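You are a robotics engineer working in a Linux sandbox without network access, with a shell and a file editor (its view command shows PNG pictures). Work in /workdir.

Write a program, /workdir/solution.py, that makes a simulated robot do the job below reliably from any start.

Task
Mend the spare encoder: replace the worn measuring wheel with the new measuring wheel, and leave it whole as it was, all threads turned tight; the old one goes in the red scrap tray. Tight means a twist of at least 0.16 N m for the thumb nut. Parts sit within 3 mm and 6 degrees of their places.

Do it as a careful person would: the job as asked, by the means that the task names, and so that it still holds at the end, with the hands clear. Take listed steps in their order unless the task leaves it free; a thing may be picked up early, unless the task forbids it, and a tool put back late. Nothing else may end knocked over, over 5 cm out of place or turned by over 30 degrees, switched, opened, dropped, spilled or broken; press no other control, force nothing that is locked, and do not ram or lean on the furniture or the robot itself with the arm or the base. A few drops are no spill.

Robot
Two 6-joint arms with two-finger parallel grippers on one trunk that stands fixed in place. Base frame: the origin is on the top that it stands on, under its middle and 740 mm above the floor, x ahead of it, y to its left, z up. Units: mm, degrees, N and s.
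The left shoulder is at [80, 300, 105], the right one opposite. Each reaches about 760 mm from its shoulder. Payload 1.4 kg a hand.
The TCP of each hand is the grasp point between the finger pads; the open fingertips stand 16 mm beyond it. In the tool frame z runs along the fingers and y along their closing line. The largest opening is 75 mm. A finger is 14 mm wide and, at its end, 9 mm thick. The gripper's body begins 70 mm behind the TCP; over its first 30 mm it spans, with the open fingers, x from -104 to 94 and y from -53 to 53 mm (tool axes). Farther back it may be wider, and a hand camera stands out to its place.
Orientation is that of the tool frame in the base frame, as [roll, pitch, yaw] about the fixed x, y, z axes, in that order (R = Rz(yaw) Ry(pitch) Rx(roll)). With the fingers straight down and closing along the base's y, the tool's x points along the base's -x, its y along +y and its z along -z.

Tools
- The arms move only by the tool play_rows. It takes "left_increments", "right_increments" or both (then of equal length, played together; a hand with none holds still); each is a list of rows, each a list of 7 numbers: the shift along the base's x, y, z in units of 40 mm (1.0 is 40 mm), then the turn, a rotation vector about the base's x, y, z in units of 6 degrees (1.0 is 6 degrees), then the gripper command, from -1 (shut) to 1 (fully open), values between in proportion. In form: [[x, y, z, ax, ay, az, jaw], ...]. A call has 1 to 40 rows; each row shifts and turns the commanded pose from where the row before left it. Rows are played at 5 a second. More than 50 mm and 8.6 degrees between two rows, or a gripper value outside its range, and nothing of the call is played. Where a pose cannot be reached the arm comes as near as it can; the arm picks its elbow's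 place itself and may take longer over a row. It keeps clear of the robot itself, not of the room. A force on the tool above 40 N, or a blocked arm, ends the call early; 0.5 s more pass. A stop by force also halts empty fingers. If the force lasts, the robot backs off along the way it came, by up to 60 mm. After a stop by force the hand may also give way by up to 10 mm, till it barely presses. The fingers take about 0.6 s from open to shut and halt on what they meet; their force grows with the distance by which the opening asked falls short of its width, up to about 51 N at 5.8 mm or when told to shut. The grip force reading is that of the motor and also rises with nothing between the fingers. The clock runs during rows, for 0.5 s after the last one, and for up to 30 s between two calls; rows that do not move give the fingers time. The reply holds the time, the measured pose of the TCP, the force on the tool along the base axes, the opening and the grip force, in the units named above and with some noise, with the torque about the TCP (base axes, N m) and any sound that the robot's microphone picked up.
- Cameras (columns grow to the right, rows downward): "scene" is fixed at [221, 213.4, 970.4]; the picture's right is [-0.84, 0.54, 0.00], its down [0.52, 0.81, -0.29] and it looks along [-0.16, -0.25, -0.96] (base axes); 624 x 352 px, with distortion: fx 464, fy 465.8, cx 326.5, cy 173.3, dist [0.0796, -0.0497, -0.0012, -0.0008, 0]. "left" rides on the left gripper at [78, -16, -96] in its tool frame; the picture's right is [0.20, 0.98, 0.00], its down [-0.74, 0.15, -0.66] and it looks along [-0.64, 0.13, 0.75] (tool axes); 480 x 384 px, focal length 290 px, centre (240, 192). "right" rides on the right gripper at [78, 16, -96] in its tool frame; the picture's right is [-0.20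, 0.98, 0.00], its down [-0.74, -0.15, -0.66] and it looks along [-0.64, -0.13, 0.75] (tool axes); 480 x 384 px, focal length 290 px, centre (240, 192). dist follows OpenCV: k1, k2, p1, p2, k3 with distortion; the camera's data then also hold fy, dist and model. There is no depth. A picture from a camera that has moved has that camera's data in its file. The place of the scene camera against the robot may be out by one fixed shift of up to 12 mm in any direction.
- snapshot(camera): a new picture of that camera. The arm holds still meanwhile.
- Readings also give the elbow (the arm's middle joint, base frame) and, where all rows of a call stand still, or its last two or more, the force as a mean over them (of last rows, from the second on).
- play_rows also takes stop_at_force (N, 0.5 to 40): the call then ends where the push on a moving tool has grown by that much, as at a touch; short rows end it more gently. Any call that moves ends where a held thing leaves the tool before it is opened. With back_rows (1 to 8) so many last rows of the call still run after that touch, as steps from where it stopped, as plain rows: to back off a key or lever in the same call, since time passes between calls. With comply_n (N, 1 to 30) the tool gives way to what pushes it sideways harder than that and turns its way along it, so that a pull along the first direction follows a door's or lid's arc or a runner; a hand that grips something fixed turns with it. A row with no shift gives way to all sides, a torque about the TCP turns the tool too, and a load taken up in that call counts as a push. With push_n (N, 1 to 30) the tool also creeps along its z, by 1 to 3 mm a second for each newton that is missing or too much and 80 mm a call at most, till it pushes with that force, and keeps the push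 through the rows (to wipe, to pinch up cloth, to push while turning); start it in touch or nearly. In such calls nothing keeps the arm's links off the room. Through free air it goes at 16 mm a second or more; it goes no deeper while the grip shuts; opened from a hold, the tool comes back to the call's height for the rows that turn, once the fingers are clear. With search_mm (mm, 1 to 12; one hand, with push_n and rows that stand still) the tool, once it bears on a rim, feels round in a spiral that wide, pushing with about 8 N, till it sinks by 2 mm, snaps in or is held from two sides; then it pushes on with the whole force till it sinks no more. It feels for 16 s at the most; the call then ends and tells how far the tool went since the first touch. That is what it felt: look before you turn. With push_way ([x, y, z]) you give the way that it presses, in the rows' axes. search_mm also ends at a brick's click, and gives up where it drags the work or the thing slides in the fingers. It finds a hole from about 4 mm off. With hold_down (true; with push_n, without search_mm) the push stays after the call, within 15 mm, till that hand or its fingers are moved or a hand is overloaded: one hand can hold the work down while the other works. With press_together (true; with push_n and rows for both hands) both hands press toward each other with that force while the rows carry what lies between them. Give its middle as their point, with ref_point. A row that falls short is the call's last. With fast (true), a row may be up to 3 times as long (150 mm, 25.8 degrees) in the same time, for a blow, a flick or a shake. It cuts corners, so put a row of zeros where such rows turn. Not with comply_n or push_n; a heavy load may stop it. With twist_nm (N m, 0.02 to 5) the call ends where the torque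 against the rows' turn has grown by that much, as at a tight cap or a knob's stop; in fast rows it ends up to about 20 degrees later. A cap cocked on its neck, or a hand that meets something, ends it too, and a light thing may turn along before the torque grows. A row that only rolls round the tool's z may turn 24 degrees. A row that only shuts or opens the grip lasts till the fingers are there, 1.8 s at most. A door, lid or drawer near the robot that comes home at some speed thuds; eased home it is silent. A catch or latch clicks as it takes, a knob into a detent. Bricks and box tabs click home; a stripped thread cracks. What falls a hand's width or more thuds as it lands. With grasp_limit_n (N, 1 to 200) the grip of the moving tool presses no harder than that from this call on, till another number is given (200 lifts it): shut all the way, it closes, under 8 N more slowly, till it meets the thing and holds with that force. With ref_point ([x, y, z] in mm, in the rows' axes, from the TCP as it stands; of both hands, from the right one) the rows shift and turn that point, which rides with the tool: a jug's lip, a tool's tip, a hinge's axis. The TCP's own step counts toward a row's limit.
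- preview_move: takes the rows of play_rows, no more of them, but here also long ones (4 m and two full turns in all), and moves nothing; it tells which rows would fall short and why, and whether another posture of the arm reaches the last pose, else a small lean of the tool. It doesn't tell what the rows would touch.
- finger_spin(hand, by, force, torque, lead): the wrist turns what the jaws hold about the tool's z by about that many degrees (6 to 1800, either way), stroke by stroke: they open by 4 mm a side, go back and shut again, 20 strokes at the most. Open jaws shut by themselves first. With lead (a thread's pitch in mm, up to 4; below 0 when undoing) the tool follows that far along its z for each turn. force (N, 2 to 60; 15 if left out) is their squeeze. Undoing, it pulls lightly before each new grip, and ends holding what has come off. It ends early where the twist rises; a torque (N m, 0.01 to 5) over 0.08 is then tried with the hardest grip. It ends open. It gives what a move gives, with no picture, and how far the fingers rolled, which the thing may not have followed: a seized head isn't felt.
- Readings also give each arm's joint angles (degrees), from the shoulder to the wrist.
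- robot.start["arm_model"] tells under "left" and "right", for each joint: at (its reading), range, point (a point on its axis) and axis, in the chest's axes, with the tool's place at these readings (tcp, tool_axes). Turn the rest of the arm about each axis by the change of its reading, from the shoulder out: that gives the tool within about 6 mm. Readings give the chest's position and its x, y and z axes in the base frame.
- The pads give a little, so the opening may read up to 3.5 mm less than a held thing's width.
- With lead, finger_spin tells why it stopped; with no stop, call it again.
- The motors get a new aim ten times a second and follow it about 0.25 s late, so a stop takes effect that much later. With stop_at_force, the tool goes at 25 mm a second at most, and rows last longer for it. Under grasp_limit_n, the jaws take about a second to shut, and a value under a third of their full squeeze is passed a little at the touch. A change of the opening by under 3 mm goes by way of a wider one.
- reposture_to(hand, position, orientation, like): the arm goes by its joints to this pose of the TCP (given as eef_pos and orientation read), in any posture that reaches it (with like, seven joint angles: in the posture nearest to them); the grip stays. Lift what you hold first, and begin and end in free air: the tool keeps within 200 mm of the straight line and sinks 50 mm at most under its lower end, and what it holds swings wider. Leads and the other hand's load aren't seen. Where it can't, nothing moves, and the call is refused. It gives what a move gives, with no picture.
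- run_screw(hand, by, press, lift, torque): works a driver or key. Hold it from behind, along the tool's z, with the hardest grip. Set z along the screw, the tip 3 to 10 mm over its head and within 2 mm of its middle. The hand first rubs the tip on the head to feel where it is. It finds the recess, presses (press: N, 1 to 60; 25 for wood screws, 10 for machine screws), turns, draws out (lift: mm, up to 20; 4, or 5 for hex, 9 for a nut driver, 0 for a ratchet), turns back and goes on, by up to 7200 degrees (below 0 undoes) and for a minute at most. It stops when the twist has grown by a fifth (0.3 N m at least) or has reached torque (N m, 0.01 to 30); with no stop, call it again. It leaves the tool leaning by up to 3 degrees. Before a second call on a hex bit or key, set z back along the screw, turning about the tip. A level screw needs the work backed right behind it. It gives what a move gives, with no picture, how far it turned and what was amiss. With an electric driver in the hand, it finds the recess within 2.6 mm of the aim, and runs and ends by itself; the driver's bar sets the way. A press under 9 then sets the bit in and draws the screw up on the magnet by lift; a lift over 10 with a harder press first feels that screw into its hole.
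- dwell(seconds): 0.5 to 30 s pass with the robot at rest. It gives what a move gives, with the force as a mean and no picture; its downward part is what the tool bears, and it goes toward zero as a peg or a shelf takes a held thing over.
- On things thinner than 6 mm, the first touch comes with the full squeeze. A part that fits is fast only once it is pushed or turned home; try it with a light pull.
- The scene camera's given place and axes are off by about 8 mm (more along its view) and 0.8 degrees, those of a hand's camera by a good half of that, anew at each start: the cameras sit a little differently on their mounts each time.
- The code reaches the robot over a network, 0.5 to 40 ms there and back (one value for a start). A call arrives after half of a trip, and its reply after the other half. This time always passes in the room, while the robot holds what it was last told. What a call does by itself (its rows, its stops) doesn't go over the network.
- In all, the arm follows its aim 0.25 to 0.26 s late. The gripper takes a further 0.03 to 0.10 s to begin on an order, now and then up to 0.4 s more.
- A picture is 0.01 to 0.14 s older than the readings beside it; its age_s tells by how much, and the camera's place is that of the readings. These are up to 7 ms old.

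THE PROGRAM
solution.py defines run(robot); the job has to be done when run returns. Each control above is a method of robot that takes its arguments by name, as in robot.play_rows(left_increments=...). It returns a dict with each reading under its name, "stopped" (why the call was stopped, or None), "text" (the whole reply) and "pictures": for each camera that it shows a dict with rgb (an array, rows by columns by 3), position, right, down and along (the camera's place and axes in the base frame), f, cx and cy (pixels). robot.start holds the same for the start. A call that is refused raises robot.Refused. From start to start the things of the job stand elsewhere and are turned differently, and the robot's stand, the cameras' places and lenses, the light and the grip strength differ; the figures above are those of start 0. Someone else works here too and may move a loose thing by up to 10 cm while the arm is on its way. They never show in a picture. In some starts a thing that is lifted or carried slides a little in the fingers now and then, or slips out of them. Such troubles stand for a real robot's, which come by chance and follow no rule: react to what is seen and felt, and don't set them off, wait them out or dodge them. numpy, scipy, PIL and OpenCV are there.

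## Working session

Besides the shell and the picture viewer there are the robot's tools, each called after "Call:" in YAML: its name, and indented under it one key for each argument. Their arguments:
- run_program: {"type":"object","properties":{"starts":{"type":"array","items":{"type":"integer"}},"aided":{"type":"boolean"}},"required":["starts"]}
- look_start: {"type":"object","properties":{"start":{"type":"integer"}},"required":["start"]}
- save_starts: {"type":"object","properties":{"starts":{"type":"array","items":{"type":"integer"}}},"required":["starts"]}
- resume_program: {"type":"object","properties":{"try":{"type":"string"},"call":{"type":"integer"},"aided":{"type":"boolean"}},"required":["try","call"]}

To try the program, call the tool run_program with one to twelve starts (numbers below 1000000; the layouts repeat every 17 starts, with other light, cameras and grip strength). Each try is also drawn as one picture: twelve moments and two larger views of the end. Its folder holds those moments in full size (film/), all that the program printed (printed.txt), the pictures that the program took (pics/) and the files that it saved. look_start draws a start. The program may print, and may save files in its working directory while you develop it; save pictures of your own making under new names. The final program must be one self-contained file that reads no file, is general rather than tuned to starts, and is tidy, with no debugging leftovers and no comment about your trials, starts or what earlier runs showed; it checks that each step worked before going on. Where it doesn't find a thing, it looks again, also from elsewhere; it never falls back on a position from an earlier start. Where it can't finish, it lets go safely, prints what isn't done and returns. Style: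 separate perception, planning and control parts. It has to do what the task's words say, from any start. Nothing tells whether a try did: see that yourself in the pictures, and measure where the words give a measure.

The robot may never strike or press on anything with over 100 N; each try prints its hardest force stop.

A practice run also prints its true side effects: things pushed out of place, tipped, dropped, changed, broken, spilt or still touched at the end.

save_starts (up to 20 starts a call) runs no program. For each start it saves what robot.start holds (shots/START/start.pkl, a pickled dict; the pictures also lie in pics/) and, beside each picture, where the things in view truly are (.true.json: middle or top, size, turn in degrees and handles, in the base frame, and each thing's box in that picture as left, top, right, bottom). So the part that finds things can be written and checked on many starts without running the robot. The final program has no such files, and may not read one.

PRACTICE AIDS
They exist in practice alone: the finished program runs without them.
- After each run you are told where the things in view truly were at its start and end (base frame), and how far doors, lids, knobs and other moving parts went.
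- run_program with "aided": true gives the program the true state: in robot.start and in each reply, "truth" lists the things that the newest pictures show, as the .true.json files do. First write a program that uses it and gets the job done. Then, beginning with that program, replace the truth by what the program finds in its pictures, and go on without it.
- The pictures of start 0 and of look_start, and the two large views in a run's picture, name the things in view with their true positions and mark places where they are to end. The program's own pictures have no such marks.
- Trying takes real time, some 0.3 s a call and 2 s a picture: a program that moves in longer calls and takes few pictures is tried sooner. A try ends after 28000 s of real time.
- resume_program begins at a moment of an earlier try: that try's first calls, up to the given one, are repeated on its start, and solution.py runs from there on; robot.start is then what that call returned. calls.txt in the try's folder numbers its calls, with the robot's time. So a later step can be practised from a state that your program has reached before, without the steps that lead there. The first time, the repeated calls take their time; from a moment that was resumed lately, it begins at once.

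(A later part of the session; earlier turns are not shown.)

```bash
cd /workdir && sed -n 335,362p runs/056_start424/trace.txt | cut -c1-260; echo ....; sed -n 545,680p runs/056_start424/trace.txt | cut -c1-280
```

```text
282 _steer<lower<take_from_table<take<fit<persist t358.6 l d[-0.5 -0.  -3.  -0.1  0.5 -0.4] p[36.9, 140.4, 49.6] o[-177.8, 8.6, 175.5] F[-2.8, -2.2, 3.0] Mz0.05 w39.8 g0.0 
283 look<sight_on_table<take_from_table<take<fit<per left 
## table new wheel [ 54.3 156.6   1. ] 1 124 0.96 81
284 _steer<lower<lower_round<take_from_table<take<fi t359.5 l d[ 0.2 -0.9 -6.   0.   0.4 -0.4] p[38.2, 138.2, 44.5] o[-177.4, 8.3, 175.1] F[-0.7, 0.0, 3.5] Mz0.02 w39.8 g0.0 
285 _steer<lower<lower_round<take_from_table<take<fi t360.2 l d[-0.8  0.6 -6.   0.3  0.1 -0.1] p[37.4, 139.4, 38.1] o[-177.8, 8.0, 175.1] F[-3.7, 0.4, 0.1] Mz0.06 w39.8 g0.1 
286 _steer<lower<lower_round<take_from_table<take<fi t361.0 l d[-0.2 -0.2 -4.6 -0.  -0.1 -0.1] p[36.8, 139.1, 33.6] o[-177.8, 8.0, 174.6] F[0.4, -0.9, 3.8] Mz-0.02 w39.8 g0.0 
## miss [ 0.3  0.  -0.1 -0.  -0.1  0.3] 0.0
287 grip<grasp<take_from_table<take<fit<persist t362.1 l d[0. 0. 0. 0. 0. 0.] p[37.2, 139.0, 33.6] o[-177.8, 8.0, 174.7] F[-2.0, 0.7, 1.8] Mz0.04 w20.7 g54.7 
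288 rise<take_from_table<take<fit<persist t363.3 l d[ 0.   0.  20.9  0.   0.   0. ] p[37.6, 142.8, 48.2] o[-178.9, 7.9, 174.5] F[-1.5, -1.0, -4.0] Mz0.05 w20.7 g54.7 
289 rise<take_from_table<take<fit<persist t364.0 l d[0.  0.  6.3 0.  0.  0. ] p[37.5, 142.5, 55.6] o[-178.8, 8.0, 174.5] F[-0.4, 1.2, -3.2] Mz-0.02 w20.7 g54.9 
290 look<take_from_table<take<fit<persist left 
## held new wheel 0.96 68 [ 3.4 -0.1 29.4] [-7.1  0.2]
## bore in hand -2.6 20.7
291 preview<route<go<bring_over_stud<slide_on<fit<pe every row is in reach
292 travel<travel<go<bring_over_stud<slide_on<fit<pe t366.5 l d[  91.2 -120.    92.2    1.4   -3.4  -54.5] p[104.7, 40.9, 149.9] o[179.1, 9.9, 129.0] F[1.9, -2.9, 1.3] Mz-0.07 w0.0 g41.7 stopped in row 10 (left hand): the held thing left the tool; the commande
## Setback: the new wheel slipped out of the fingers.
293 grip<withdraw<free_hand<persist t367.7 l d[0. 0. 0. 0. 0. 0.] p[104.3, 41.9, 150.2] o[179.2, 9.9, 129.4] F[1.1, -0.1, -0.1] Mz-0.03 w15.7 g0.0 
294 preview<route<go<visit_encoder<locate<persist every row is in reach
295 travel<travel<go<visit_encoder<locate<persist t369.1 l d[ 20.4 -20.5  12.4  -4.2  -1.5 -10.5] p[123.2, 25.1, 164.3] o[-179.7, 14.6, 119.4] F[-2.4, 0.6, -0.6] Mz0.08 w15.7 g0.1 
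296 look<sight_encoder<visit_encoder<locate<persist left 
## fix [14.8 18.7 -4.4  2.5  0.3  0.4] 0.95 80
## spindle new wheel [ 0.9  0.1  8.8 -2.5 -0.8  0. ] 0.19 16
297 preview<route<go_to_rest<wide_views<search<locat every row is in reach
298 travel<travel<go_to_rest<wide_views<search<locat t375.7 l d[178.7 263.  -27.6   1.7  12.   60.8] p[302.5, 285.7, 134.7] o[-179.5, 2.3, -180.0] F[-4.1, -0.6, -2.4] Mz0.02 w15.7 g0.1 
299 scene_view<wide_views<search<locate<persist scene 
## spot new wheel [71.8 59.5  0. ] 0.53
300 preview<route<hover<study<take_from_table<take<t left hand would fall short: row 18, 19, 20, 21 (row 18: the arm would meet the robot's body; short by 8.0 mm and 0.0 degrees; no clear posture reaches the last pose from here; it does with the tool tu
301 preview<route<hover<study<take_from_table<take<t left hand would fall short: row 21, 22 (row 21: the arm would meet the robot's body; short by 11.0 mm and 0.0 degrees; no clear posture reaches the last pose from here; it does with the tool turned by
....
## table new wheel [68.  66.2  2.2] 48 43 0.84 90
473 preview<route<hover<take_from_table<take<take_of every row is in reach
## hover left [68.7 67.6 37.6] heading -56 lean 35 rank 0
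474 travel<travel<hover<take_from_table<take<take_of t439.2 l d[-1.3 -0.9 -9.   0.4 -0.4  0.1] p[52.4, 49.5, 87.5] o[163.9, 35.8, 23.6] F[2.4, 0.6, 3.2] Mz-0.05 w74.5 g0.0 
475 _steer<lower<take_from_table<take<take_off<fit<p t440.0 l d[ -0.4  -0.2 -12.    0.3  -0.3  -0.1] p[51.7, 49.8, 74.7] o[164.7, 35.5, 23.9] F[2.7, 0.8, 3.7] Mz-0.09 w74.5 g0.0 
476 _steer<lower<take_from_table<take<take_off<fit<p t440.8 l d[  0.1  -0.4 -12.   -0.2  -0.3  -0. ] p[51.5, 49.6, 63.0] o[164.0, 35.2, 23.4] F[4.0, 0.1, 3.4] Mz-0.08 w74.5 g0.1 
477 _steer<lower<take_from_table<take<take_off<fit<p t441.5 l d[ 0.2 -0.3 -3.1  0.1  0.   0.1] p[51.7, 48.5, 59.6] o[164.1, 35.2, 23.4] F[1.6, 1.5, 1.8] Mz-0.06 w74.5 g0.0 
478 look<sight_on_table<take_from_table<take<take_of left 
## table new wheel [65.9 65.6  1.5] 48 43 0.66 62
479 grip<take_from_table<take<take_off<fit<persist t443.1 l d[0. 0. 0. 0. 0. 0.] p[51.2, 49.4, 58.3] o[164.2, 35.2, 23.5] F[2.4, -0.1, 0.8] Mz-0.04 w71.5 g0.0 
480 _steer<lower<lower_round<take_from_table<take<ta t443.9 l d[-1.1 -0.6 -6.   0.   0.   0.1] p[50.6, 48.6, 53.7] o[164.0, 35.1, 23.2] F[2.7, 0.4, 1.0] Mz-0.08 w71.5 g0.1 
481 _steer<lower<lower_round<take_from_table<take<ta t444.6 l d[-0.7  0.  -6.   0.1  0.1  0.2] p[50.0, 47.7, 47.7] o[164.4, 35.2, 23.8] F[3.9, 0.6, 3.7] Mz-0.12 w71.5 g0.1 
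482 _steer<lower<lower_round<take_from_table<take<ta t445.4 l d[-0.2  0.6 -5.3 -0.1 -0.  -0.1] p[49.8, 48.0, 42.4] o[164.6, 35.2, 23.9] F[1.2, -1.5, 2.5] Mz-0.07 w71.5 g0.1 
## miss [-0.2  0.6 -0.  -0.3 -0.1 -0.1] 0.0
483 grip<grasp<take_from_table<take<take_off<fit<per t447.1 l d[0. 0. 0. 0. 0. 0.] p[50.3, 48.7, 41.2] o[164.6, 35.2, 24.0] F[0.0, 0.0, 2.4] Mz0.02 w62.5 g55.3 
484 rise<take_from_table<take<take_off<fit<persist t449.3 l d[ 0.   0.  32.8  0.   0.   0. ] p[50.3, 51.0, 67.7] o[164.9, 34.8, 24.3] F[0.1, 0.5, 0.0] Mz0.0 w0.2 g42.0 stopped in row 4 (left hand): the held thing left the tool; the commanded pose is now the measured one
## Setback: the new wheel slipped out of the fingers.
485 grip<withdraw<free_hand<persist t450.4 l d[0. 0. 0. 0. 0. 0.] p[50.5, 51.0, 67.7] o[164.9, 34.8, 24.3] F[0.2, 0.1, -0.3] Mz0.02 w16.2 g0.1 
486 rise<withdraw<free_hand<persist t453.0 l d[ 0.   0.  79.2  0.   0.   0. ] p[50.3, 51.3, 144.1] o[165.0, 34.8, 24.2] F[0.2, 1.0, -4.2] Mz-0.05 w16.2 g0.0 
487 preview<route<go_to_rest<persist every row is in reach
488 travel<travel<go_to_rest<persist t459.6 l d[251.4 232.8 -11.2   5.9  34.5 149.3] p[300.2, 284.2, 135.3] o[-179.5, 1.7, 178.8] F[-5.8, -1.4, -3.5] Mz0.01 w16.2 g0.1 
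489 preview<route<go<visit_encoder<locate<persist every row is in reach
490 travel<travel<go<visit_encoder<locate<persist t463.4 l d[-177.6 -264.1   29.7   -2.9  -11.6  -75.7] p[125.1, 20.1, 164.5] o[-179.5, 14.4, 104.4] F[1.0, 1.9, -1.8] Mz0.06 w16.2 g0.1 
491 look<sight_encoder<visit_encoder<locate<persist left 
## fix [16.7 18.6 -5.1  2.3  0.4  0.6] 0.96 80
## spindle new wheel [-0.3  0.5 -0.7 -1.8 -0.1  0. ] 0.22 18
492 preview<route<go_to_rest<wide_views<search<locat every row is in reach
493 travel<travel<go_to_rest<wide_views<search<locat t470.4 l d[177.8 263.8 -30.    3.   12.4  75.6] p[299.9, 283.7, 135.1] o[-179.7, 2.1, 178.6] F[-3.8, -0.3, -2.3] Mz-0.05 w16.2 g0.2 
494 scene_view<wide_views<search<locate<persist scene 
## spot new wheel [61.8 75.2  0. ] 0.93
495 preview<route<hover<study<take_from_table<take<f left hand would fall short: row 19, 20 (row 19: the arm would meet the robot's body; short by 9.0 mm and 0.0 degrees; no clear posture reaches the last pose from here; it does with the tool turned by 
496 preview<route<hover<study<take_from_table<take<f left hand would fall short: row 19, 20 (row 19: the arm would meet the robot's body; short by 4.0 mm and 0.0 degrees; no clear posture reaches the last pose from here; it does with the tool turned by 
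497 preview<route<hover<study<take_from_table<take<f left hand would fall short: row 20, 21 (row 20: the arm would meet the robot's body; short by 4.0 mm and 0.0 degrees; no clear posture reaches the last pose from here; it does with the tool turned by 
498 preview<route<hover<study<take_from_table<take<f left hand would fall short: row 17, 19, 20 (row 17: the arm would meet the robot's body; short by 4.0 mm and 0.0 degrees; no clear posture reaches the last pose from here; it does with the tool turned
499 preview<route<hover<study<take_from_table<take<f left hand would fall short: row 18, 19, 20, 21, 22 (row 18: the arm would meet the robot's body; short by 19.0 mm and 0.0 degrees; no clear posture reaches the last pose from here)
500 preview<route<hover<study<take_from_table<take<f left hand would fall short: row 18, 19, 20, 21 (row 18: the arm would meet the robot's body; short by 18.0 mm and 0.0 degrees; no clear posture reaches the last pose from here)
501 preview<route<hover<study<take_from_table<take<f left hand would fall short: row 19, 21, 22 (row 19: the arm would meet the robot's body; short by 23.0 mm and 0.0 degrees; no clear posture reaches the last pose from here)
502 preview<route<hover<study<take_from_table<take<f left hand would fall short: row 15, 17, 19, 20 (row 15: joint 4 at its end (1 is at the shoulder); short by 8.0 mm and 7.0 degrees; no clear posture reaches the last pose from here)
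503 preview<route<hover<study<take_from_table<take<f left hand would fall short: row 18, 20, 21 (row 18: the arm would meet the robot's body; short by 4.0 mm and 0.0 degrees; no clear posture reaches the last pose from here)
504 preview<route<hover<study<take_from_table<take<f left hand would fall short: row 20, 22, 23 (row 20: the arm would meet the robot's body; short by 23.0 mm and 0.0 degrees; no clear posture reaches the last pose from here)
505 preview<route<hover<study<take_from_table<take<f left hand would fall short: row 18, 20, 21 (row 18: the arm would meet the robot's body; short by 26.0 mm and 0.0 degrees; no clear posture reaches the last pose from here)
506 preview<route<hover<study<take_from_table<take<f left hand would fall short: row 18, 19, 20, 21 (row 18: the arm would meet the robot's body; short by 37.0 mm and 0.0 degrees; no clear posture reaches the last pose from here; it does with the tool t
507 preview<route<hover<study<take_from_table<take<f left hand would fall short: row 18, 19, 20, 21 (row 18: the arm would meet the robot's body; short by 19.0 mm and 0.0 degrees; no clear posture reaches the last pose from here)
508 preview<route<hover<study<take_from_table<take<f left hand would fall short: row 18, 20, 21 (row 18: the arm would meet the robot's body; short by 14.0 mm and 0.0 degrees; no clear posture reaches the last pose from here; it does with the tool turne
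509 preview<route<hover<study<take_from_table<take<f left hand would fall short: row 15, 17, 19, 20 (row 15: joint 4 at its end (1 is at the shoulder); short by 12.0 mm and 7.0 degrees; no clear posture reaches the last pose from here)
510 preview<route<hover<study<take_from_table<take<f left hand would fall short: row 15, 16, 17, 18, 19, 20 (row 15: joint 4 at its end (1 is at the shoulder); short by 17.0 mm and 19.0 degrees; no clear posture reaches the last pose from here)
511 preview<route<hover<pull_clear<take_from_table<t every row is in reach
## hover left [50.1 95.6 30. ] heading -42 lean 38 rank 0
512 travel<travel<hover<pull_clear<take_from_table<t t478.9 l d[-268.5 -206.5  -60.3  -31.7   11.  -138.4] p[33.4, 77.0, 78.5] o[177.7, 39.5, 40.3] F[-0.5, -0.8, 3.3] Mz0.07 w2.2 g0.1 
513 look<sight_on_table<pull_clear<take_from_table<t left 
## table new wheel [62.  76.5  0.8] 0 26 0.71 55
514 _steer<lower<pull_clear<take_from_table<take<fit t479.8 l d[  0.1   0.9 -12.    0.    0.3  -0.1] p[33.0, 78.3, 65.5] o[178.1, 39.6, 40.3] F[-2.4, 0.2, 1.3] Mz0.13 w2.2 g0.0 
515 _steer<lower<pull_clear<take_from_table<take<fit t480.5 l d[  0.4   0.  -12.   -0.1   0.1   0.1] p[34.1, 78.7, 54.3] o[178.0, 39.6, 40.2] F[1.3, -1.3, 2.7] Mz-0.04 w2.2 g0.1 
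516 _steer<lower<pull_clear<take_from_table<take<fit t481.3 l d[-0.4 -0.3 -4.3 -0.   0.1  0.1] p[33.9, 78.0, 49.9] o[178.0, 39.8, 40.3] F[-1.2, -0.2, 1.9] Mz0.02 w2.2 g0.0 
517 _steer<lower<pull_clear<take_from_table<take<fit t482.0 l d[-0.2  0.2 -4.   0.1  0.   0. ] p[34.2, 77.6, 46.3] o[177.9, 39.9, 40.2] F[0.4, -0.3, 2.5] Mz0.03 w2.2 g0.0 
518 _steer<lower<pull_clear<take_from_table<take<fit t482.8 l d[-0.5  0.5 -4.   0.1  0.   0. ] p[33.9, 78.4, 42.2] o[178.0, 39.8, 40.3] F[-0.1, -0.1, 2.3] Mz0.01 w2.2 g0.1 
519 _steer<lower<pull_clear<take_from_table<take<fit t483.5 l d[-0.2 -0.1 -4.   0.1  0.   0. ] p[33.4, 77.4, 37.9] o[177.9, 39.9, 40.1] F[-0.1, -0.5, 1.7] Mz-0.02 w2.2 g0.0 
520 _steer<lower<pull_clear<take_from_table<take<fit t484.3 l d[ 0.1  0.6 -4.   0.1  0.   0.1] p[33.5, 78.0, 35.1] o[178.1, 39.9, 40.4] F[-0.3, 1.5, 1.5] Mz0.01 w2.2 g0.0 
521 _steer<lower<pull_clear<take_from_table<take<fit t485.0 l d[ 0.   0.2 -4.   0.1 -0.1 -0. ] p[32.9, 75.1, 35.1] o[177.8, 40.5, 40.0] F[0.2, 1.2, 4.8] Mz0.04 w2.2 g0.1 
522 _steer<lower<pull_clear<take_from_table<take<fit t485.8 l d[ 0.  0. -4.  0.  0.  0.] p[31.6, 71.1, 35.0] o[177.2, 41.5, 39.5] F[-0.6, 0.1, 7.3] Mz0.0 w2.2 g0.1 
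## hooked [ 2.   7.2  1.   1.6 -0.9  0.3] 9.1 [-0.7  0.7  0. ]
523 preview<reaches<drag<pull_clear<take_from_table< every row is in reach
524 drag<pull_clear<take_from_table<take<fit<persist t486.6 l d[-4.2  4.2  0.7  0.   0.  -0. ] p[30.0, 71.5, 35.3] o[176.4, 41.9, 39.1] F[5.7, -2.1, 6.0] Mz-0.14 w2.2 g0.1 
525 preview<reaches<drag<pull_clear<take_from_table< every row is in reach
526 drag<pull_clear<take_from_table<take<fit<persist t487.3 l d[-4.2  4.2  0.   0.   0.1 -0. ] p[26.5, 74.1, 35.7] o[175.6, 42.0, 38.5] F[4.1, -2.1, 4.7] Mz-0.1 w2.0 g0.1 
527 preview<reaches<drag<pull_clear<take_from_table< left hand would fall short: row 1 (row 1: the arm would meet the robot's body; short by 6.0 mm and 0.0 degrees; another posture of the arm reaches the last pose)
528 drag<pull_clear<take_from_table<take<fit<persist t488.1 l d[ 8.  -8.   0.  -0.  -0.1  0. ] p[28.3, 70.9, 34.9] o[177.2, 42.8, 39.2] F[-2.1, 3.1, 5.4] Mz0.11 w2.1 g0.0 
529 rise<withdraw<pull_clear<take_from_table<take<fi t491.1 l d[ 0.   0.  91.3  0.   0.   0. ] p[31.4, 79.9, 111.8] o[179.8, 40.2, 41.3] F[-0.5, 0.3, -3.3] Mz-0.03 w2.1 g0.2 
## Setback: the new wheel had first to be drawn out of a corner.
530 preview<route<go_to_rest<persist every row is in reach
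531 travel<travel<go_to_rest<persist t498.1 l d[269.7 203.8  20.6  29.1 -11.3 137.5] p[300.4, 281.2, 135.3] o[-179.1, 1.9, 178.4] F[-3.0, -1.2, -2.1] Mz-0.03 w2.1 g0.0 
532 preview<route<hover<study<take_from_table<take<f left hand would fall short: row 19, 20 (row 19: the arm would meet the robot's body; short by 4.0 mm and 0.0 degrees; no clear posture reaches the last pose from here; it does with the tool turned by 
533 preview<route<hover<study<take_from_table<take<f left hand would fall short: row 19, 20 (row 19: the arm would meet the robot's body; short by 8.0 mm and 0.0 degrees; no clear posture reaches the last pose from here; it does with the tool turned by 
534 preview<route<hover<study<take_from_table<take<f left hand would fall short: row 22 (row 22: the arm would meet the robot's body; short by 6.0 mm and 0.0 degrees; no clear posture reaches the last pose from here; it does with the tool turned by [-12
535 preview<route<hover<study<take_from_table<take<f left hand would fall short: row 19, 20 (row 19: the arm would meet the robot's body; short by 8.0 mm and 0.0 degrees; no clear posture reaches the last pose from here; it does with the tool turned by 
536 preview<route<hover<study<take_from_table<take<f left hand would fall short: row 21, 22 (row 21: the arm would meet the robot's body; short by 4.0 mm and 0.0 degrees; no clear posture reaches the last pose from here; it does with the tool turned by 
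537 preview<route<hover<study<take_from_table<take<f left hand would fall short: row 16, 20, 21 (row 16: joint 4 at its end (1 is at the shoulder); short by 7.0 mm and 7.0 degrees; no clear posture reaches the last pose from here; it does with the tool 
538 preview<route<hover<study<take_from_table<take<f left hand would fall short: row 20, 21 (row 20: the arm would meet the robot's body; short by 5.0 mm and 0.0 degrees; no clear posture reaches the last pose from here; it does with the tool turned by 
539 preview<route<hover<study<take_from_table<take<f every row is in reach
## hover left [54.4 80.8 30.8] heading 46 lean 38 rank 7
540 travel<travel<hover<study<take_from_table<take<f t503.0 l d[-264.2 -221.3  -11.5  -24.9  -28.8  -47.4] p[37.4, 66.2, 119.8] o[-178.4, 38.7, 131.5] F[-0.6, 2.7, -1.3] Mz0.05 w75.1 g0.1 
541 look<study<take_from_table<take<fit<persist left 
## spot new wheel None 0.31
542 preview<route<hover<study<take_from_table<take<f every row is in reach
## hover left [63.1 80.3 30.8] heading -46 lean 38 rank 0
543 travel<travel<hover<study<take_from_table<take<f t507.3 l d[  8.7  -0.5  -0.   -0.4  -3.4 -89.9] p[46.7, 60.5, 127.1] o[177.4, 39.5, 39.3] F[-2.2, -0.7, 2.8] Mz0.06 w75.1 g0.1 
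544 look<study<take_from_table<take<fit<persist left 
## spot new wheel None 0.05
## lying new wheel [(48, 1, 31), (6, 155, -125), (6, 170, -140), (5, 151, 173), (4, 79, -51), (4, 148, 135), (3, 79, -40)] [49.7 66.2  3.4] [np.float64(0.83)]
## lying new wheel [(75, 1, -114), (6, 97, -91), (5, 169, -144), (5, 156, -121), (4, 148, 172), (2, 80, -51), (2, 143, 125)] [57.6 71.3  0.6] [np.float64(0.77)]
545 preview<route<hover<take_from_table<take<fit<per left hand would fall short: row 8 (row 8: the arm would meet the robot's body; short by 4.0 mm and 0.0 degrees; no clear posture reaches the last pose from here; it does with the tool turned by [1.0, 
546 preview<route<hover<take_from_table<take<fit<per every row is in reach
## hover left [61.1 76.7 31.3] heading -31 lean 38 rank 1
547 travel<travel<hover<take_from_table<take<fit<per t513.4 l d[ -2.   -3.6 -37.6  -0.    0.6  14.9] p[43.7, 56.8, 90.7] o[178.4, 40.4, 54.0] F[1.9, 0.7, 3.8] Mz-0.12 w39.8 g0.0 
548 look<sight_on_table<take_from_table<take<fit<per left 
## table new wheel [53.8 68.7  1.8] 1 52 0.81 58
549 preview<route<hover<take_from_table<take<fit<per left hand would fall short: row 6, 7 (row 6: the arm would meet the robot's body; short by 9.0 mm and 0.0 degrees; no clear posture reaches the last pose from here; it does with the tool turned by [-1
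550 preview<route<hover<take_from_table<take<fit<per left hand would fall short: row 4, 5, 6, 7 (row 4: the arm would meet the robot's body; short by 23.0 mm and 0.0 degrees; no clear posture reaches the last pose from here; it does with the tool turned
551 preview<route<hover<take_from_table<take<fit<per left hand would fall short: row 5, 6, 7, 8 (row 5: the arm would meet the robot's body; short by 25.0 mm and 0.0 degrees; no clear posture reaches the last pose from here)
552 preview<route<hover<take_from_table<take<fit<per left hand would fall short: row 5, 6, 7, 8 (row 5: the arm would meet the robot's body; short by 24.0 mm and 0.0 degrees; no clear posture reaches the last pose from here)
553 preview<route<hover<take_from_table<take<fit<per left hand would fall short: row 6, 7, 8, 9, 10 (row 6: the arm would meet the robot's body; short by 5.0 mm and 0.0 degrees; no clear posture reaches the last pose from here)
554 preview<route<hover<take_from_table<take<fit<per left hand would fall short: row 5, 6, 7, 8, 9 (row 5: the arm would meet the robot's body; short by 6.0 mm and 0.0 degrees; no clear posture reaches the last pose from here)
555 preview<route<hover<take_from_table<take<fit<per left hand would fall short: row 7, 8, 9, 10, 11 (row 7: the arm would meet the robot's body; short by 9.0 mm and 0.0 degrees; no clear posture reaches the last pose from here)
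556 preview<route<hover<take_from_table<take<fit<per left hand would fall short: row 6, 7, 8, 9 (row 6: the arm would meet the robot's body; short by 40.0 mm and 0.0 degrees; no clear posture reaches the last pose from here)
557 preview<route<hover<take_from_table<take<fit<per left hand would fall short: row 5, 6, 7, 8, 9, 10 (row 5: joint 4 at its end (1 is at the shoulder); short by 5.0 mm and 6.0 degrees; no clear posture reaches the last pose from here)
558 preview<route<hover<take_from_table<take<fit<per left hand would fall short: row 11, 12, 13, 14, 15 (row 11: the arm would meet the robot's body; short by 11.0 mm and 0.0 degrees; no clear posture reaches the last pose from here)
559 preview<route<hover<take_from_table<take<fit<per left hand would fall short: row 6, 7 (row 6: the arm would meet the robot's body; short by 9.0 mm and 0.0 degrees; no clear posture reaches the last pose from here; it does with the tool turned by [-1
560 preview<route<go_to_rest<hover<take_from_table<t every row is in reach
561 travel<travel<go_to_rest<hover<take_from_table<t t521.5 l d[257.5 225.4  49.   31.9  -4.9 124. ] p[300.4, 282.1, 134.2] o[-179.1, 1.7, 178.5] F[-3.3, -0.8, -2.3] Mz-0.02 w39.8 g0.1 
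562 preview<route<hover<hover<take_from_table<take<f left hand would fall short: row 22, 23 (row 22: the arm would meet the robot's body; short by 9.0 mm and 0.0 degrees; no clear posture reaches the last pose from here; it does with the tool turned by 
563 preview<route<hover<hover<take_from_table<take<f left hand would fall short: row 20, 21, 22, 23 (row 20: the arm would meet the robot's body; short by 21.0 mm and 0.0 degrees; no clear posture reaches the last pose from here; it does with the tool t
564 preview<route<hover<hover<take_from_table<take<f left hand would fall short: row 19, 20, 21, 22 (row 19: the arm would meet the robot's body; short by 36.0 mm and 0.0 degrees; no clear posture reaches the last pose from here)
565 preview<route<hover<hover<take_from_table<take<f left hand would fall short: row 21, 22, 23, 24 (row 21: the arm would meet the robot's body; short by 22.0 mm and 0.0 degrees; no clear posture reaches the last pose from here)
566 preview<route<hover<hover<take_from_table<take<f left hand would fall short: row 20, 21, 22, 23, 24 (row 20: the arm would meet the robot's body; short by 5.0 mm and 0.0 degrees; no clear posture reaches the last pose from here)
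567 preview<route<hover<hover<take_from_table<take<f left hand would fall short: row 19, 20, 21, 22, 23 (row 19: the arm would meet the robot's body; short by 8.0 mm and 0.0 degrees; no clear posture reaches the last pose from here)
568 preview<route<hover<hover<take_from_table<take<f left hand would fall short: row 21, 22, 24 (row 21: the arm would meet the robot's body; short by 8.0 mm and 0.0 degrees; no clear posture reaches the last pose from here)
569 preview<route<hover<hover<take_from_table<take<f left hand would fall short: row 21, 22, 23, 24 (row 21: the arm would meet the robot's body; short by 40.0 mm and 0.0 degrees; no clear posture reaches the last pose from here)
570 preview<route<hover<hover<take_from_table<take<f left hand would fall short: row 18, 19, 20, 21, 22, 23 (row 18: joint 4 at its end (1 is at the shoulder); short by 7.0 mm and 7.0 degrees; no clear posture reaches the last pose from here)
571 preview<route<hover<hover<take_from_table<take<f left hand would fall short: row 19, 20, 21, 22, 23 (row 19: the arm would meet the robot's body; short by 11.0 mm and 0.0 degrees; no clear posture reaches the last pose from here)
572 preview<route<hover<hover<take_from_table<take<f left hand would fall short: row 22, 23 (row 22: the arm would meet the robot's body; short by 9.0 mm and 0.0 degrees; no clear posture reaches the last pose from here; it does with the tool turned by 
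## Setback: the left arm finds no way to the new wheel.
573 preview<route<hover<study<take_from_table<take<f left hand would fall short: row 21, 22 (row 21: the arm would meet the robot's body; short by 8.0 mm and 0.0 degrees; no clear posture reaches the last pose from here; it does with the tool turned by 
574 preview<route<hover<study<take_from_table<take<f left hand would fall short: row 20, 21, 22, 23 (row 20: the arm would meet the robot's body; short by 22.0 mm and 0.0 degrees; no clear posture reaches the last pose from here; it does with the tool t
575 preview<route<hover<study<take_from_table<take<f left hand would fall short: row 18, 19, 20, 21 (row 18: the arm would meet the robot's body; short by 38.0 mm and 0.0 degrees; no clear posture reaches the last pose from here)
576 preview<route<hover<study<take_from_table<take<f left hand would fall short: row 19, 20, 21, 22 (row 19: the arm would meet the robot's body; short by 70.0 mm and 0.0 degrees; no clear posture reaches the last pose from here)
577 preview<route<hover<study<take_from_table<take<f left hand would fall short: row 19, 20, 21, 22 (row 19: the arm would meet the robot's body; short by 23.0 mm and 0.0 degrees; no clear posture reaches the last pose from here; it does with the tool t
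578 preview<route<hover<study<take_from_table<take<f left hand would fall short: row 19, 20, 21, 22 (row 19: the arm would meet the robot's body; short by 45.0 mm and 0.0 degrees; no clear posture reaches the last pose from here)
579 preview<route<hover<study<take_from_table<take<f left hand would fall short: row 18, 19, 20, 21 (row 18: the arm would meet the robot's body; short by 51.0 mm and 0.0 degrees; no clear posture reaches the last pose from here)
580 preview<route<hover<study<take_from_table<take<f left hand would fall short: row 19, 20, 21, 22 (row 19: the arm would meet the robot's body; short by 39.0 mm and 0.0 degrees; no clear posture reaches the last pose from here)
581 preview<route<hover<study<take_from_table<take<f left hand would fall short: row 20, 21, 22, 23 (row 20: the arm would meet the robot's body; short by 65.0 mm and 0.0 degrees; no clear posture reaches the last pose from here)
582 preview<route<hover<study<take_from_table<take<f left hand would fall short: row 16, 18, 19, 20, 21 (row 16: joint 4 at its end (1 is at the shoulder); short by 10.0 mm and 8.0 degrees; no clear posture reaches the last pose from here)
583 preview<route<hover<pull_clear<take_from_table<t left hand would fall short: row 23 (row 23: the arm would meet the robot's body; short by 9.0 mm and 0.0 degrees; another posture of the arm reaches the last pose)
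584 preview<route<hover<pull_clear<take_from_table<t left hand would fall short: row 29 (row 29: the arm would meet the robot's body; short by 7.0 mm and 0.0 degrees; another posture of the arm reaches the last pose)
585 preview<route<hover<pull_clear<take_from_table<t left hand would fall short: row 28 (row 28: the arm would meet the robot's body; short by 9.0 mm and 0.0 degrees; another posture of the arm reaches the last pose)
586 preview<route<hover<pull_clear<take_from_table<t left hand would fall short: row 23 (row 23: the arm would meet the robot's body; short by 9.0 mm and 0.0 degrees; another posture of the arm reaches the last pose)
587 preview<route<hover<pull_clear<take_from_table<t left hand would fall short: row 23 (row 23: the arm would meet the robot's body; short by 9.0 mm and 0.0 degrees; another posture of the arm reaches the last pose)
```

```bash
cd /workdir && cat dev/resume421b.py; echo ------; cat dev/inject.py; echo ------; cat dev/lean.py; echo -----; sed -n 1,140p src/c_models.py
```

```text
def _job(robot):
    now = robot.start; robot.start = {'left_eef_pos': [300.6, 295.6, 143.7], 'left_orientation': [-179.5, -2.0, -179.9], 'left_elbow': [102.0, 300.0, 365.8], 'right_eef_pos': [301.0, -296.0, 126.1], 'right_orientation': [179.6, -2.2, 179.9], 'right_elbow': [103.3, -300.7, 368.9], 'arm_model': {'left': {'point': [[60.0, 300.0, -40.9]]}, 'right': {'point': [[60.0, -300.0, -40.9]]}}}
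    job = Job(robot); layout, hand = job.layout, job.hand
    layout.origin = np.array([5.,16.,0.]); layout.encoder = np.array([[1.0, 0.0, 0.0, 135.0], [0.0, 1.0, 0.0, 45.0], [0.0, 0.0, 1.0, 0.0], [0.0, 0.0, 0.0, 1.0]])
    hand.reply = now; hand.command = hand.reading; hand.asked_opening = 2
    hand.error = np.array([-5.8,1.1,-1.7,-2.2,-3.6,0.2]); hand.error_bearing = -74.0
    for n, way in enumerate(layout.routes('left', hand.tool, nudged(hand.rest, layout.origin), hand.hang + hand.droop)):
        print('Route', n, hand.preview(*way)[:420])
        if n == 0:
            for tool in way[:8]:
                out = place_of(tool) - layout.foot('left')
                print('Way', place_of(tool), 'r', round(length(out[:2])), 'swing', round(bearing(out)), 'roll', round(wrapped(heading_of(tool) - bearing(out))), 'lean', round(lean_of(tool)), 'gap', round(layout.clearance('left', tool, [layout.trunk_cylinder()])))
        if n == 6: break
------

# practice drops: the fingers are opened on the way
import random as _random
_travel = Hand.travel; _plan = {}
def _dropping_travel(self, route):
    if not _plan:
        _random.seed(int(self.robot.start['pictures']['scene']['rgb'].sum()))
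        _plan['x'] = 0
        for p in _random.sample([NUT, WASHER, WORN_WHEEL, NEW_WHEEL, NUT], N_DROPS): _plan[p] = [_random.choice((0, 0, 1)), _random.random() < TILTED]
        print('Plan', {getattr(p, 'name', p): v for p, v in _plan.items()})
    if self.load in _plan and length(place_of(route[-1]) - place_of(self.tool)) > 60:
        _plan[self.load][0] -= 1
        if _plan[self.load][0] == -1:
            self.lag = None; steps = self._steps(route, 150); k = _random.randint(1, len(steps) - 1)
            if _plan[self.load][1]:
                k = max(range(len(steps)), key=lambda i: -abs(length(place_of(steps[i][0])[:2] - (150, 30)) - 90))
                self.play(steps[:k + 1]); h = bearing(place_of(self.tool) - self.foot)
                self.move(tool_pose(place_of(self.tool) * [1, 1, 0] + [0, 0, 150], h, 20), tool_pose(place_of(self.tool) * [1, 1, 0] + [0, 0, 150], h, _random.uniform(45, 90)))
                part, self.load = self.load, None; self.grip(75); self.robot.dwell(seconds=2)
                self.move(tool_pose(place_of(self.tool), h, 15)); self.load = part; print('Drop tilted', part.name); self.grip(SHUT)
            else:
                part, self.load = self.load, None; print('Drop', part.name, place_of(steps[k][0]))
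                self.play(steps[:k] + [(s, self.opening + 14) for s, _ in steps[k:k + 2]]); self.robot.dwell(seconds=1); self.load = part; self.grip(SHUT)
    return _travel(self, route)
Hand.travel = _dropping_travel
------
# practice only: does the forearm touch on the way to and from the back corner?
_speed = [150]; _notes = []
def _travel(self, route):
    self.lag = None; self.trail.append(route); n0 = len(self.robot.log)
    hitch = self.move(*route, speed=_speed[0])
    lean = [o['text'].split('leant on something, up to')[1].split('N')[0] for _, _, o in self.robot.log[n0:] if 'leant' in o.get('text', '')]
    _notes.append(f"{'/'.join(lean) or '-'}{'!' if hitch else ''}")
    return hitch
def _job(robot):
    job = Job(robot); job.survey(); layout = job.layout
    job.visit_encoder(); hand = job.hand; job.go_to_rest()
    Hand.travel = _travel
    for xy, kind in (((-48, 195), 'hook'), ((-23, 173), 'grip'), ((-20, 135), 'grip'), ((10, 130), 'grip'), ((25, 110), 'grip'), ((0, 150), 'grip'), ((-35, 150), 'grip'), ((-40, 120), 'hook'), ((-30, 210), 'hook')):
        for _speed[0] in (150,):
            place = np.r_[xy, 0.0] + layout.origin; _notes.clear()
            try:
                way = layout.way_out(NEW_WHEEL, place)
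                hand.asked_opening = 2 if kind == 'hook' else 40
                tools = layout.hooks(hand.side, NEW_WHEEL, place, way) if kind == 'hook' else layout.grips(hand.side, NEW_WHEEL, pose(place))
                tool = job.hover(tools, 40, 0.6 * PULL * way if kind == 'hook' else (0, 0, 0))
                if tool is None: print('Place', xy, 'none'); continue
                if kind == 'hook': hand.move(nudged(hand.aim, 30 * way))
                job.go_to_rest()
                job.hover(tools, 40); job.go(tool_pose(layout.on_axis(160), job.natural_heading(), 12)); job.go_to_rest()
            except Retry as reason:
                _notes.append(str(reason)[-60:]); job.withdraw(); job.go_to_rest()
            print('Place', xy, kind, _speed, _notes)
-----


# =====================================================================================
# Perception: the shapes of the fingers, the encoder and its parts
# =====================================================================================

@dataclass(frozen=True)
class Part:
    """A turned part.  Its frame lies in the middle of its underside."""
    name: str
    colour: str
    solids: tuple           # upright cylinders: radius, foot, top
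    rings: tuple            # circles that show sharply from above: radius, height, side, channel, sign
    outline: tuple          # cylinders whose outlines show from any side: radius, foot, top, channel, sign
    hollows: tuple          # dark circles on its ends: radius, height, channel
    tilts: tuple            # at which it can rest on a flat top
    seat: float             # height of its underside on the encoder
    tip_height: float       # of the fingertips above its underside, in the usual grip
    grip_width: float
    grip_lean: float = 0.0  # leaning fingers let the arm reach higher
    hex_bore: bool = False
    either_way_up: bool = False

    @property
    def radius(self):
        return max(solid[0] for solid in self.solids)

    @property
    def height(self):
        return self.solids[-1][2]

    @property
    def tipping_angle(self):
        """The tilt from which it still falls back on its underside."""
        return float(np.degrees(np.arctan2(self.solids[0][0], self.height / 2)))

    def width_when(self, place):
        """A part that is more on its side than upright is gripped where it is widest."""
        return self.grip_width if tilt_of(place) < 45 else 2 * self.radius

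    def middle(self, place):
        return carry(place, (0, 0, self.height / 2))

    def lowest(self, place):
        return min(carry(place, cylinder_points(*solid))[:, 2].min() for solid in self.solids)

    def footing(self, place):
        """The spot under its middle on the level that bears it."""
        return np.r_[self.middle(place)[:2], self.lowest(place)]

    def settled(self, found):
        """A measured pose, made exactly level if the part seems to lie on one of its ends."""
        if is_upright(found):
            return pose(place_of(found))
        return self.set_on(self.footing(found), pose(turn=(180, 0, 0))) if tilt_of(found) > 165 else found

    def set_on(self, place, attitude):
        """The pose, turned like this one, in which the part rests on a place."""
        return nudged(attitude, place - self.footing(attitude))


@dataclass(frozen=True)
class Tray:
    name: str = "scrap tray"
    colour: str = "red"
    radius: float = 62.0
    height: float = 28.0
    floor: float = 4.0


TRAY = Tray()
NEW_WHEEL = Part("new wheel", "steel", solids=((31.5, 0.0, 12.0), (12.0, 12.0, 24.0)),
                 rings=((26.4, 11.9, "all", "light", 1), (30.4, 9.6, "near", "light", -1),
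                        (31.4, 4.8, "near", "light", 1)),
                 outline=((29.8, 0.2, 11.8, "light", 0), (11.8, 13.2, 23.7, "light", 0)),
                 hollows=((26.4, 11.9, "light"), (6.3, 24.0, "light"), (6.3, 0.0, "light")), tilts=(0, 90, 180),
                 seat=66.0, tip_height=13.1, grip_width=24.0, grip_lean=8.0, hex_bore=True)
WORN_WHEEL = replace(NEW_WHEEL, name="worn wheel", colour="dull", rings=NEW_WHEEL.rings[:1], either_way_up=True)
WASHER = Part("washer", "brass", solids=((15.0, 0.0, 10.0),),
              rings=((14.55, 9.2, "far", "gold", -1), (14.55, 0.7, "near", "gold", -1)),
              outline=((14.1, 0.3, 9.7, "gold", -1),), hollows=((4.3, 0.0, "light"), (4.3, 10.0, "light")),
              tilts=(0, 90), seat=90.0, tip_height=1.3, grip_width=29.0, either_way_up=True)
NUT = Part("thumb nut", "black", solids=((10.0, 0.0, 8.0), (16.5, 8.0, 21.0)),
           rings=((15.5, 20.9, "far", "light", 1), (15.9, 8.1, "near", "light", 1)),
           outline=((8.8, 0.2, 6.0, "shade", 1), (15.7, 8.3, 20.8, "shade", 1)), hollows=((4.0, 0.0, "shade"),),
           tilts=(0, 39, 90, 180), seat=100.0, tip_height=6.0, grip_width=33.5)
BORE_APOTHEM = 6.0

FOOT_PLATE_HALF = (33.0, 100.0)        # of the plate under each arm
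FOOT_SOLIDS = ((42.0, 0.0, 150.0),)
TRUNK_SOLIDS = ((42.0, 0.0, 40.0), (34.0, 40.0, 100.0), (22.0, 100.0, 200.0), (22.0, 200.0, 400.0))
PLATE_HALF, PLATE_TOP = (47.6, 59.6), 10.0
PLATE_SCREWS = [(38.1 * i, 50.1 * k) for i in (-1, 1) for k in (-1, 1)]
GLAND_REACH, GLAND_TOP = 50.0, 44.0     # the cable gland points at one of the plate's long sides
ENCODER_SOLIDS = ((37.0, 10.0, 22.0), (29.0, 22.0, 57.0), (10.0, 57.0, 66.0), (7.0, 66.0, 89.0), (4.0, 89.0, 110.0))
SHAFT_TOP, STUD_TOP = 86.0, 110.0      # where a wheel bears whose flats do not match, and one that is off centre
THREAD_START, PITCH = 107.0, 1.25      # where the nut's underside stands once it has taken the thread

# A finger's outline as its camera sees it, in tool axes, y counted outwards from its pad.
FINGER_OUTLINE = np.array([[-57.3, 2.7, -44.7], [-7.6, -0.37, 12.06], [5.2, 0.22, 15.83],
                           [6.7, 2.58, 15.14], [6.75, 7.46, -12.42], [6.9, 20.3, -43.4]])
FINGER_REACH, PAD_MIDDLE = 16.0, 10.0


def designed_mount(side):
    """The hand camera's pose in the tool frame, as designed."""
    k = 1 if side == "left" else -1
    return pose_from_axes((78.25, -16.2 * k, -96.0), (0.2032 * k, 0.9791, 0.001),
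                          (-0.7385, 0.153 * k, -0.6566), (-0.643, 0.1335 * k, 0.7543))


def finger_outlines(opening):
    return [FINGER_OUTLINE * [1, side, 1] + [0, side * opening / 2, 0] for side in (-1, 1)]


def finger_model(opening):
    edges = []
    for side, corners in zip((-1, 1), finger_outlines(opening)):
        outwards = [(0, -side, 0), (0, -side, 0), (0, 0, 1), (0, side, 0), (0, side, 0)]
        edges += [line_edge(corners[k], corners[k + 1], outwards[k], count, "light", 1, 0.3 if k == 2 else 0.15)
                  for k, count in enumerate((14, 5, 3, 7, 10))]
    return lambda eye: edges


def bore_edges():
    corners = direction(np.arange(-30.0, 331, 60)) * BORE_APOTHEM / np.cos(np.pi / 6) + [0, 0, NEW_WHEEL.height]
    return [line_edge(corners[k], corners[k + 1], direction(60.0 * k), 5, "light", 1, 0.2) for k in range(6)]


def unhidden(edges, eye, solids):
    return [edge.only(~behind_cylinders(edge.points, eye, solids)) for edge in edges]


def encoder_solids(stack):
    """The cylinders of the encoder and of the (part, height) pairs on its spindle."""
    return [*ENCODER_SOLIDS, *((radius, foot + height, top + height)
                               for part, height in stack for radius, foot, top in part.solids)]


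def part_model(part, others=()):
```

```bash
cd /workdir && cat dev/drops.py; echo; echo ------; cat src/d_table.py
```

```text
def _job(robot):
    import random
    job = Job(robot); job.survey(); lay = job.layout; data = []
    random.seed(int(1000 * lay.encoder[0, 3]))
    def truth(o, part):
        key = {'thumb nut': 'thumb', 'washer': 'clamp', 'worn wheel': 'worn', 'new wheel': 'new'}[part.name]
        t = [x for x in o['truth'] if x['name'].startswith(key)]
        return t[0] if t else None
    try:
        for k, part in enumerate((NEW_WHEEL, NUT, WASHER, WORN_WHEEL)):
            try:
                job.take(part, job.fitter); hand = job.hand
                mode = random.choice((0, 1, 1, 2))
                where = lay.on_axis(0) + ([150, 120, 0], [110, 60, 0], [120, 0, 0], [170, -10, 0])[k]
                h = bearing(where - lay.foot(hand.side))
                if mode == 0:
                    where = lay.on_axis(0) + random.uniform(45, 80) * direction(random.uniform(-70, 70))
                    job.go(tool_pose(where + [0, 0, 150], bearing(where - lay.foot(hand.side)), 12))
                else:
                    job.go(tool_pose(where + [0, 0, 130], h, 12))
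                    hand.move(tool_pose(where + [0, 0, 150], h, random.uniform(60, 95) if mode == 1 else random.uniform(25, 60)))
                hand.load = None; hand.grip(opening_for(part)); robot.dwell(seconds=3)
                hand.move(tool_pose(place_of(hand.tool) * [1, 1, 0] + [0, 0, 160], heading_of(hand.tool), 12))
                job.visit_encoder()
                job.go_to_rest()
                o = robot.snapshot(camera='scene'); t = truth(o, part)
                print('Dropped', part.name, mode, t and (t['centre'], t['tilt']))
                sp, sc = job.scene_view()
                data.append(dict(kind='scene', part=part.name, data=o['pictures']['scene'], covered=sp.covered, truth=t, all=o['truth'], encoder=lay.encoder, origin=lay.origin))
                if not t or t['centre'][2] < -20: continue
                c = np.array(t['centre']) + lay.on_axis(0) - [130, 30, 0]
                for turn in (0, 45, -45):
                    h = bearing(c - lay.foot(hand.side)) + turn
                    view = tool_pose(c + [0, 0, 62], h, 8)
                    view[2, 3] = max(view[2, 3], lay.safe_height(c, 16) - 25)
                    if clearance(view, 75, lay.obstacles(part, c)) > 8 and job.route(view):
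                        job.go(view); o = robot.snapshot(camera=hand.side)
                        data.append(dict(kind='hand', part=part.name, data=o['pictures'][hand.side], camera=hand.camera, mount=hand.mount, opening=hand.opening,
                                         truth=truth(o, part) or t, encoder=lay.encoder, stack=[(p.name, z) for p, z in lay.stack]))
                lay.places[part] = c * [1, 1, 0]
            except Retry as r:
                print('Setback', r); job.hand.load = None
    finally:
        _pickle.dump(data, open('drops.pkl', 'wb'))

------


# =====================================================================================
# Perception: searching the table top by colour, with any camera
# =====================================================================================

class TopView:
    """A picture redrawn as a map of a level plane, its colours taken relative to the table's."""
    CELL = 2.0
    GRID = np.stack(np.meshgrid(np.arange(-90, 500, CELL), np.arange(-420, 420, CELL), indexing="ij"), -1)

    def __init__(self, picture, camera, height):
        points = carry(inverse(camera), np.dstack([self.GRID, np.full(self.GRID.shape[:2], height)]))
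        pixels = picture.project(points).astype(np.float32)
        steep = np.linalg.norm(self.GRID - camera[:2, 3], axis=-1) < 1.7 * (camera[2, 3] - height)
        self.known = picture.shows(pixels) & (points[..., 2] > 0) & steep
        rgb = cv2.remap(picture.rgb, pixels[..., 0], pixels[..., 1], cv2.INTER_LINEAR) + 8
        middle = self.known & (np.abs(self.GRID - (170, 0)) < (200, 330)).all(-1)
        samples = rgb[middle] if middle.any() else rgb.reshape(-1, 3)
        table = np.median(samples[samples.sum(1) >= np.median(samples.sum(1))], 0)
        self.tints, self.fixtures_show = np.log(rgb / table), picture.backdrop is None
        if not self.fixtures_show:
            self._wipe_fixtures(TopView(picture.backdrop, camera, height))
        red, green, blue = self.tints.transpose(2, 0, 1)
        self.light, self.redness, self.blueness, self.goldness = np.exp(green), red - green, blue - red, green - blue

    def _wipe_fixtures(self, earlier):
        """Give the table's colour to all that an earlier view shows alike."""
        alike = np.abs(cv2.blur(self.tints - earlier.tints, (3, 3))).max(-1) < 0.15
        self.tints[alike & earlier.known & ~earlier.table_coloured(0.8, 0.03)] = 0

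    def likeness(self, colour):
        """For each cell, from 0 to 1, how well it has this colour."""
        def between(values, low, high):
            return np.clip((values - low) / (high - low), 0, 1)

        plain = between(self.redness, 0.4, 0.2) * between(self.blueness, 0.45, 0.3) * between(self.goldness, 0.6, 0.3)
        lit = between(self.light, 0.3, 0.45)
        return {"red": between(self.redness, 0.4, 0.7),
                "blue": between(self.blueness, 0.25, 0.45) * between(self.redness, -0.08, -0.2),
                "brass": between(self.goldness, 0.25, 0.55) * between(self.redness, 0.7, 0.45),
                "black": between(self.light, 0.6, 0.4) * plain,
                "steel": between(self.blueness, 0.03, 0.11) * plain * lit,
                "dull": between(self.light, 0.9, 0.7) * plain * between(self.light, 0.15, 0.3)}[colour]

    def table_coloured(self, least_light, tint):
        untinted = (np.abs(self.blueness) < tint) & (np.abs(self.redness) < tint + 0.02)
        return self.known & (self.light > least_light) & untinted

    def room(self):
        """For each cell, how far the table round it is seen to be bare."""
        bare = cv2.medianBlur(np.pad(self.table_coloured(0.6, 0.08).astype(np.uint8), 3), 5)
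        return cv2.distanceTransform(bare, cv2.DIST_L2, 5)[3:-3, 3:-3] * self.CELL

    def _mean(self, values, window):
        """Mean over the known cells of a window round each cell, and the share of it that is known."""
        window = window.astype(np.float32) / window.sum()
        total, known = (cv2.filter2D((layer * self.known).astype(np.float32), -1, window,
                                     borderType=cv2.BORDER_CONSTANT) for layer in (values, 1.0))
        return total / np.maximum(known, 0.05), known

    def _offsets(self, reach):
        cells = np.arange(-int(reach / self.CELL), int(reach / self.CELL) + 1) * self.CELL
        return np.stack(np.meshgrid(cells, cells, indexing="ij"), -1)

    def _patch_score(self, likeness, patch, border):
        inside, seen = self._mean(likeness, patch)
        return (inside - 1.5 * self._mean(likeness, border)[0]) * np.clip(seen / 0.6, 0, 1)

    def _peak(self, score, radius):
        peak = self.GRID[np.unravel_index(score.argmax(), score.shape)]
        top = (score > 0.95 * score.max()) & (np.linalg.norm(self.GRID - peak, axis=-1) < radius)
        return np.r_[self.GRID[top].mean(0), 0.0]

    def spot(self, thing, weight):
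        """The place that looks most like this thing lying on the table, or None."""
        spread = np.linalg.norm(self._offsets(1.5 * thing.radius + 8), axis=-1)
        border = (spread > 1.25 * thing.radius + 2) & (spread < 1.5 * thing.radius + 8)
        score = self._patch_score(self.likeness(thing.colour), spread < 0.9 * thing.radius, border) * weight
        if thing is not TRAY:
            ground = self.table_coloured(0.35, 0.08) | (self.likeness("red") + self.likeness("blue") > 0.5)
            score *= np.clip((np.prod(self._mean(ground, border), axis=0) - 0.15) / 0.2, 0, 1)
        self.best = float(score.max())  # DEBUG
        return self._peak(score, thing.radius) if score.max() > (0.35 if self.fixtures_show else 0.2) else None

    def robot_place(self, feet):
        """Where the base frame lies on this map, judged by the grey inner ends of the arms' foot plates."""
        offsets, total = self._offsets(50), 0.0
        for foot in feet:
            inward = -np.sign(foot[1])
            beyond = np.maximum(np.abs(offsets[..., 0]) - FOOT_PLATE_HALF[0], inward * offsets[..., 1])
            near_end = inward * offsets[..., 1] > -24
            score = self._patch_score(self.likeness("dull"), near_end & (beyond < 0) & (beyond > -10),
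                                      near_end & (beyond > 0) & (beyond < 10))
            end = (foot[:2] + (0, inward * FOOT_PLATE_HALF[1]) + self._offsets(40) - self.GRID[0, 0]) / self.CELL
            total = total + map_coordinates(score.clip(0), np.moveaxis(end, -1, 0), order=1)
        print("robot", round(total.max(), 2))  # DEBUG
        return np.r_[self._offsets(40)[total > 0.95 * total.max()].mean(0), 0.0] if total.max() > 0.5 else np.zeros(3)

    def plate(self):
        """Pose of the encoder's blue plate, or None."""
        offsets, blue, scores = self._offsets(100), self.likeness("blue"), {}
        for angle in range(-90, 90, 2):
            beyond = (np.abs(offsets @ pose(turn=(0, 0, angle))[:2, :2]) - PLATE_HALF).max(-1)
            patch = (beyond < 0) & (np.linalg.norm(offsets, axis=-1) > 45)
            scores[angle] = self._patch_score(blue, patch, (beyond > 0) & (beyond < 12))
        angle = max(scores, key=lambda angle: scores[angle].max())
        return pose(self._peak(scores[angle], 10), (0, 0, angle)) if scores[angle].max() > 0.35 else None
```

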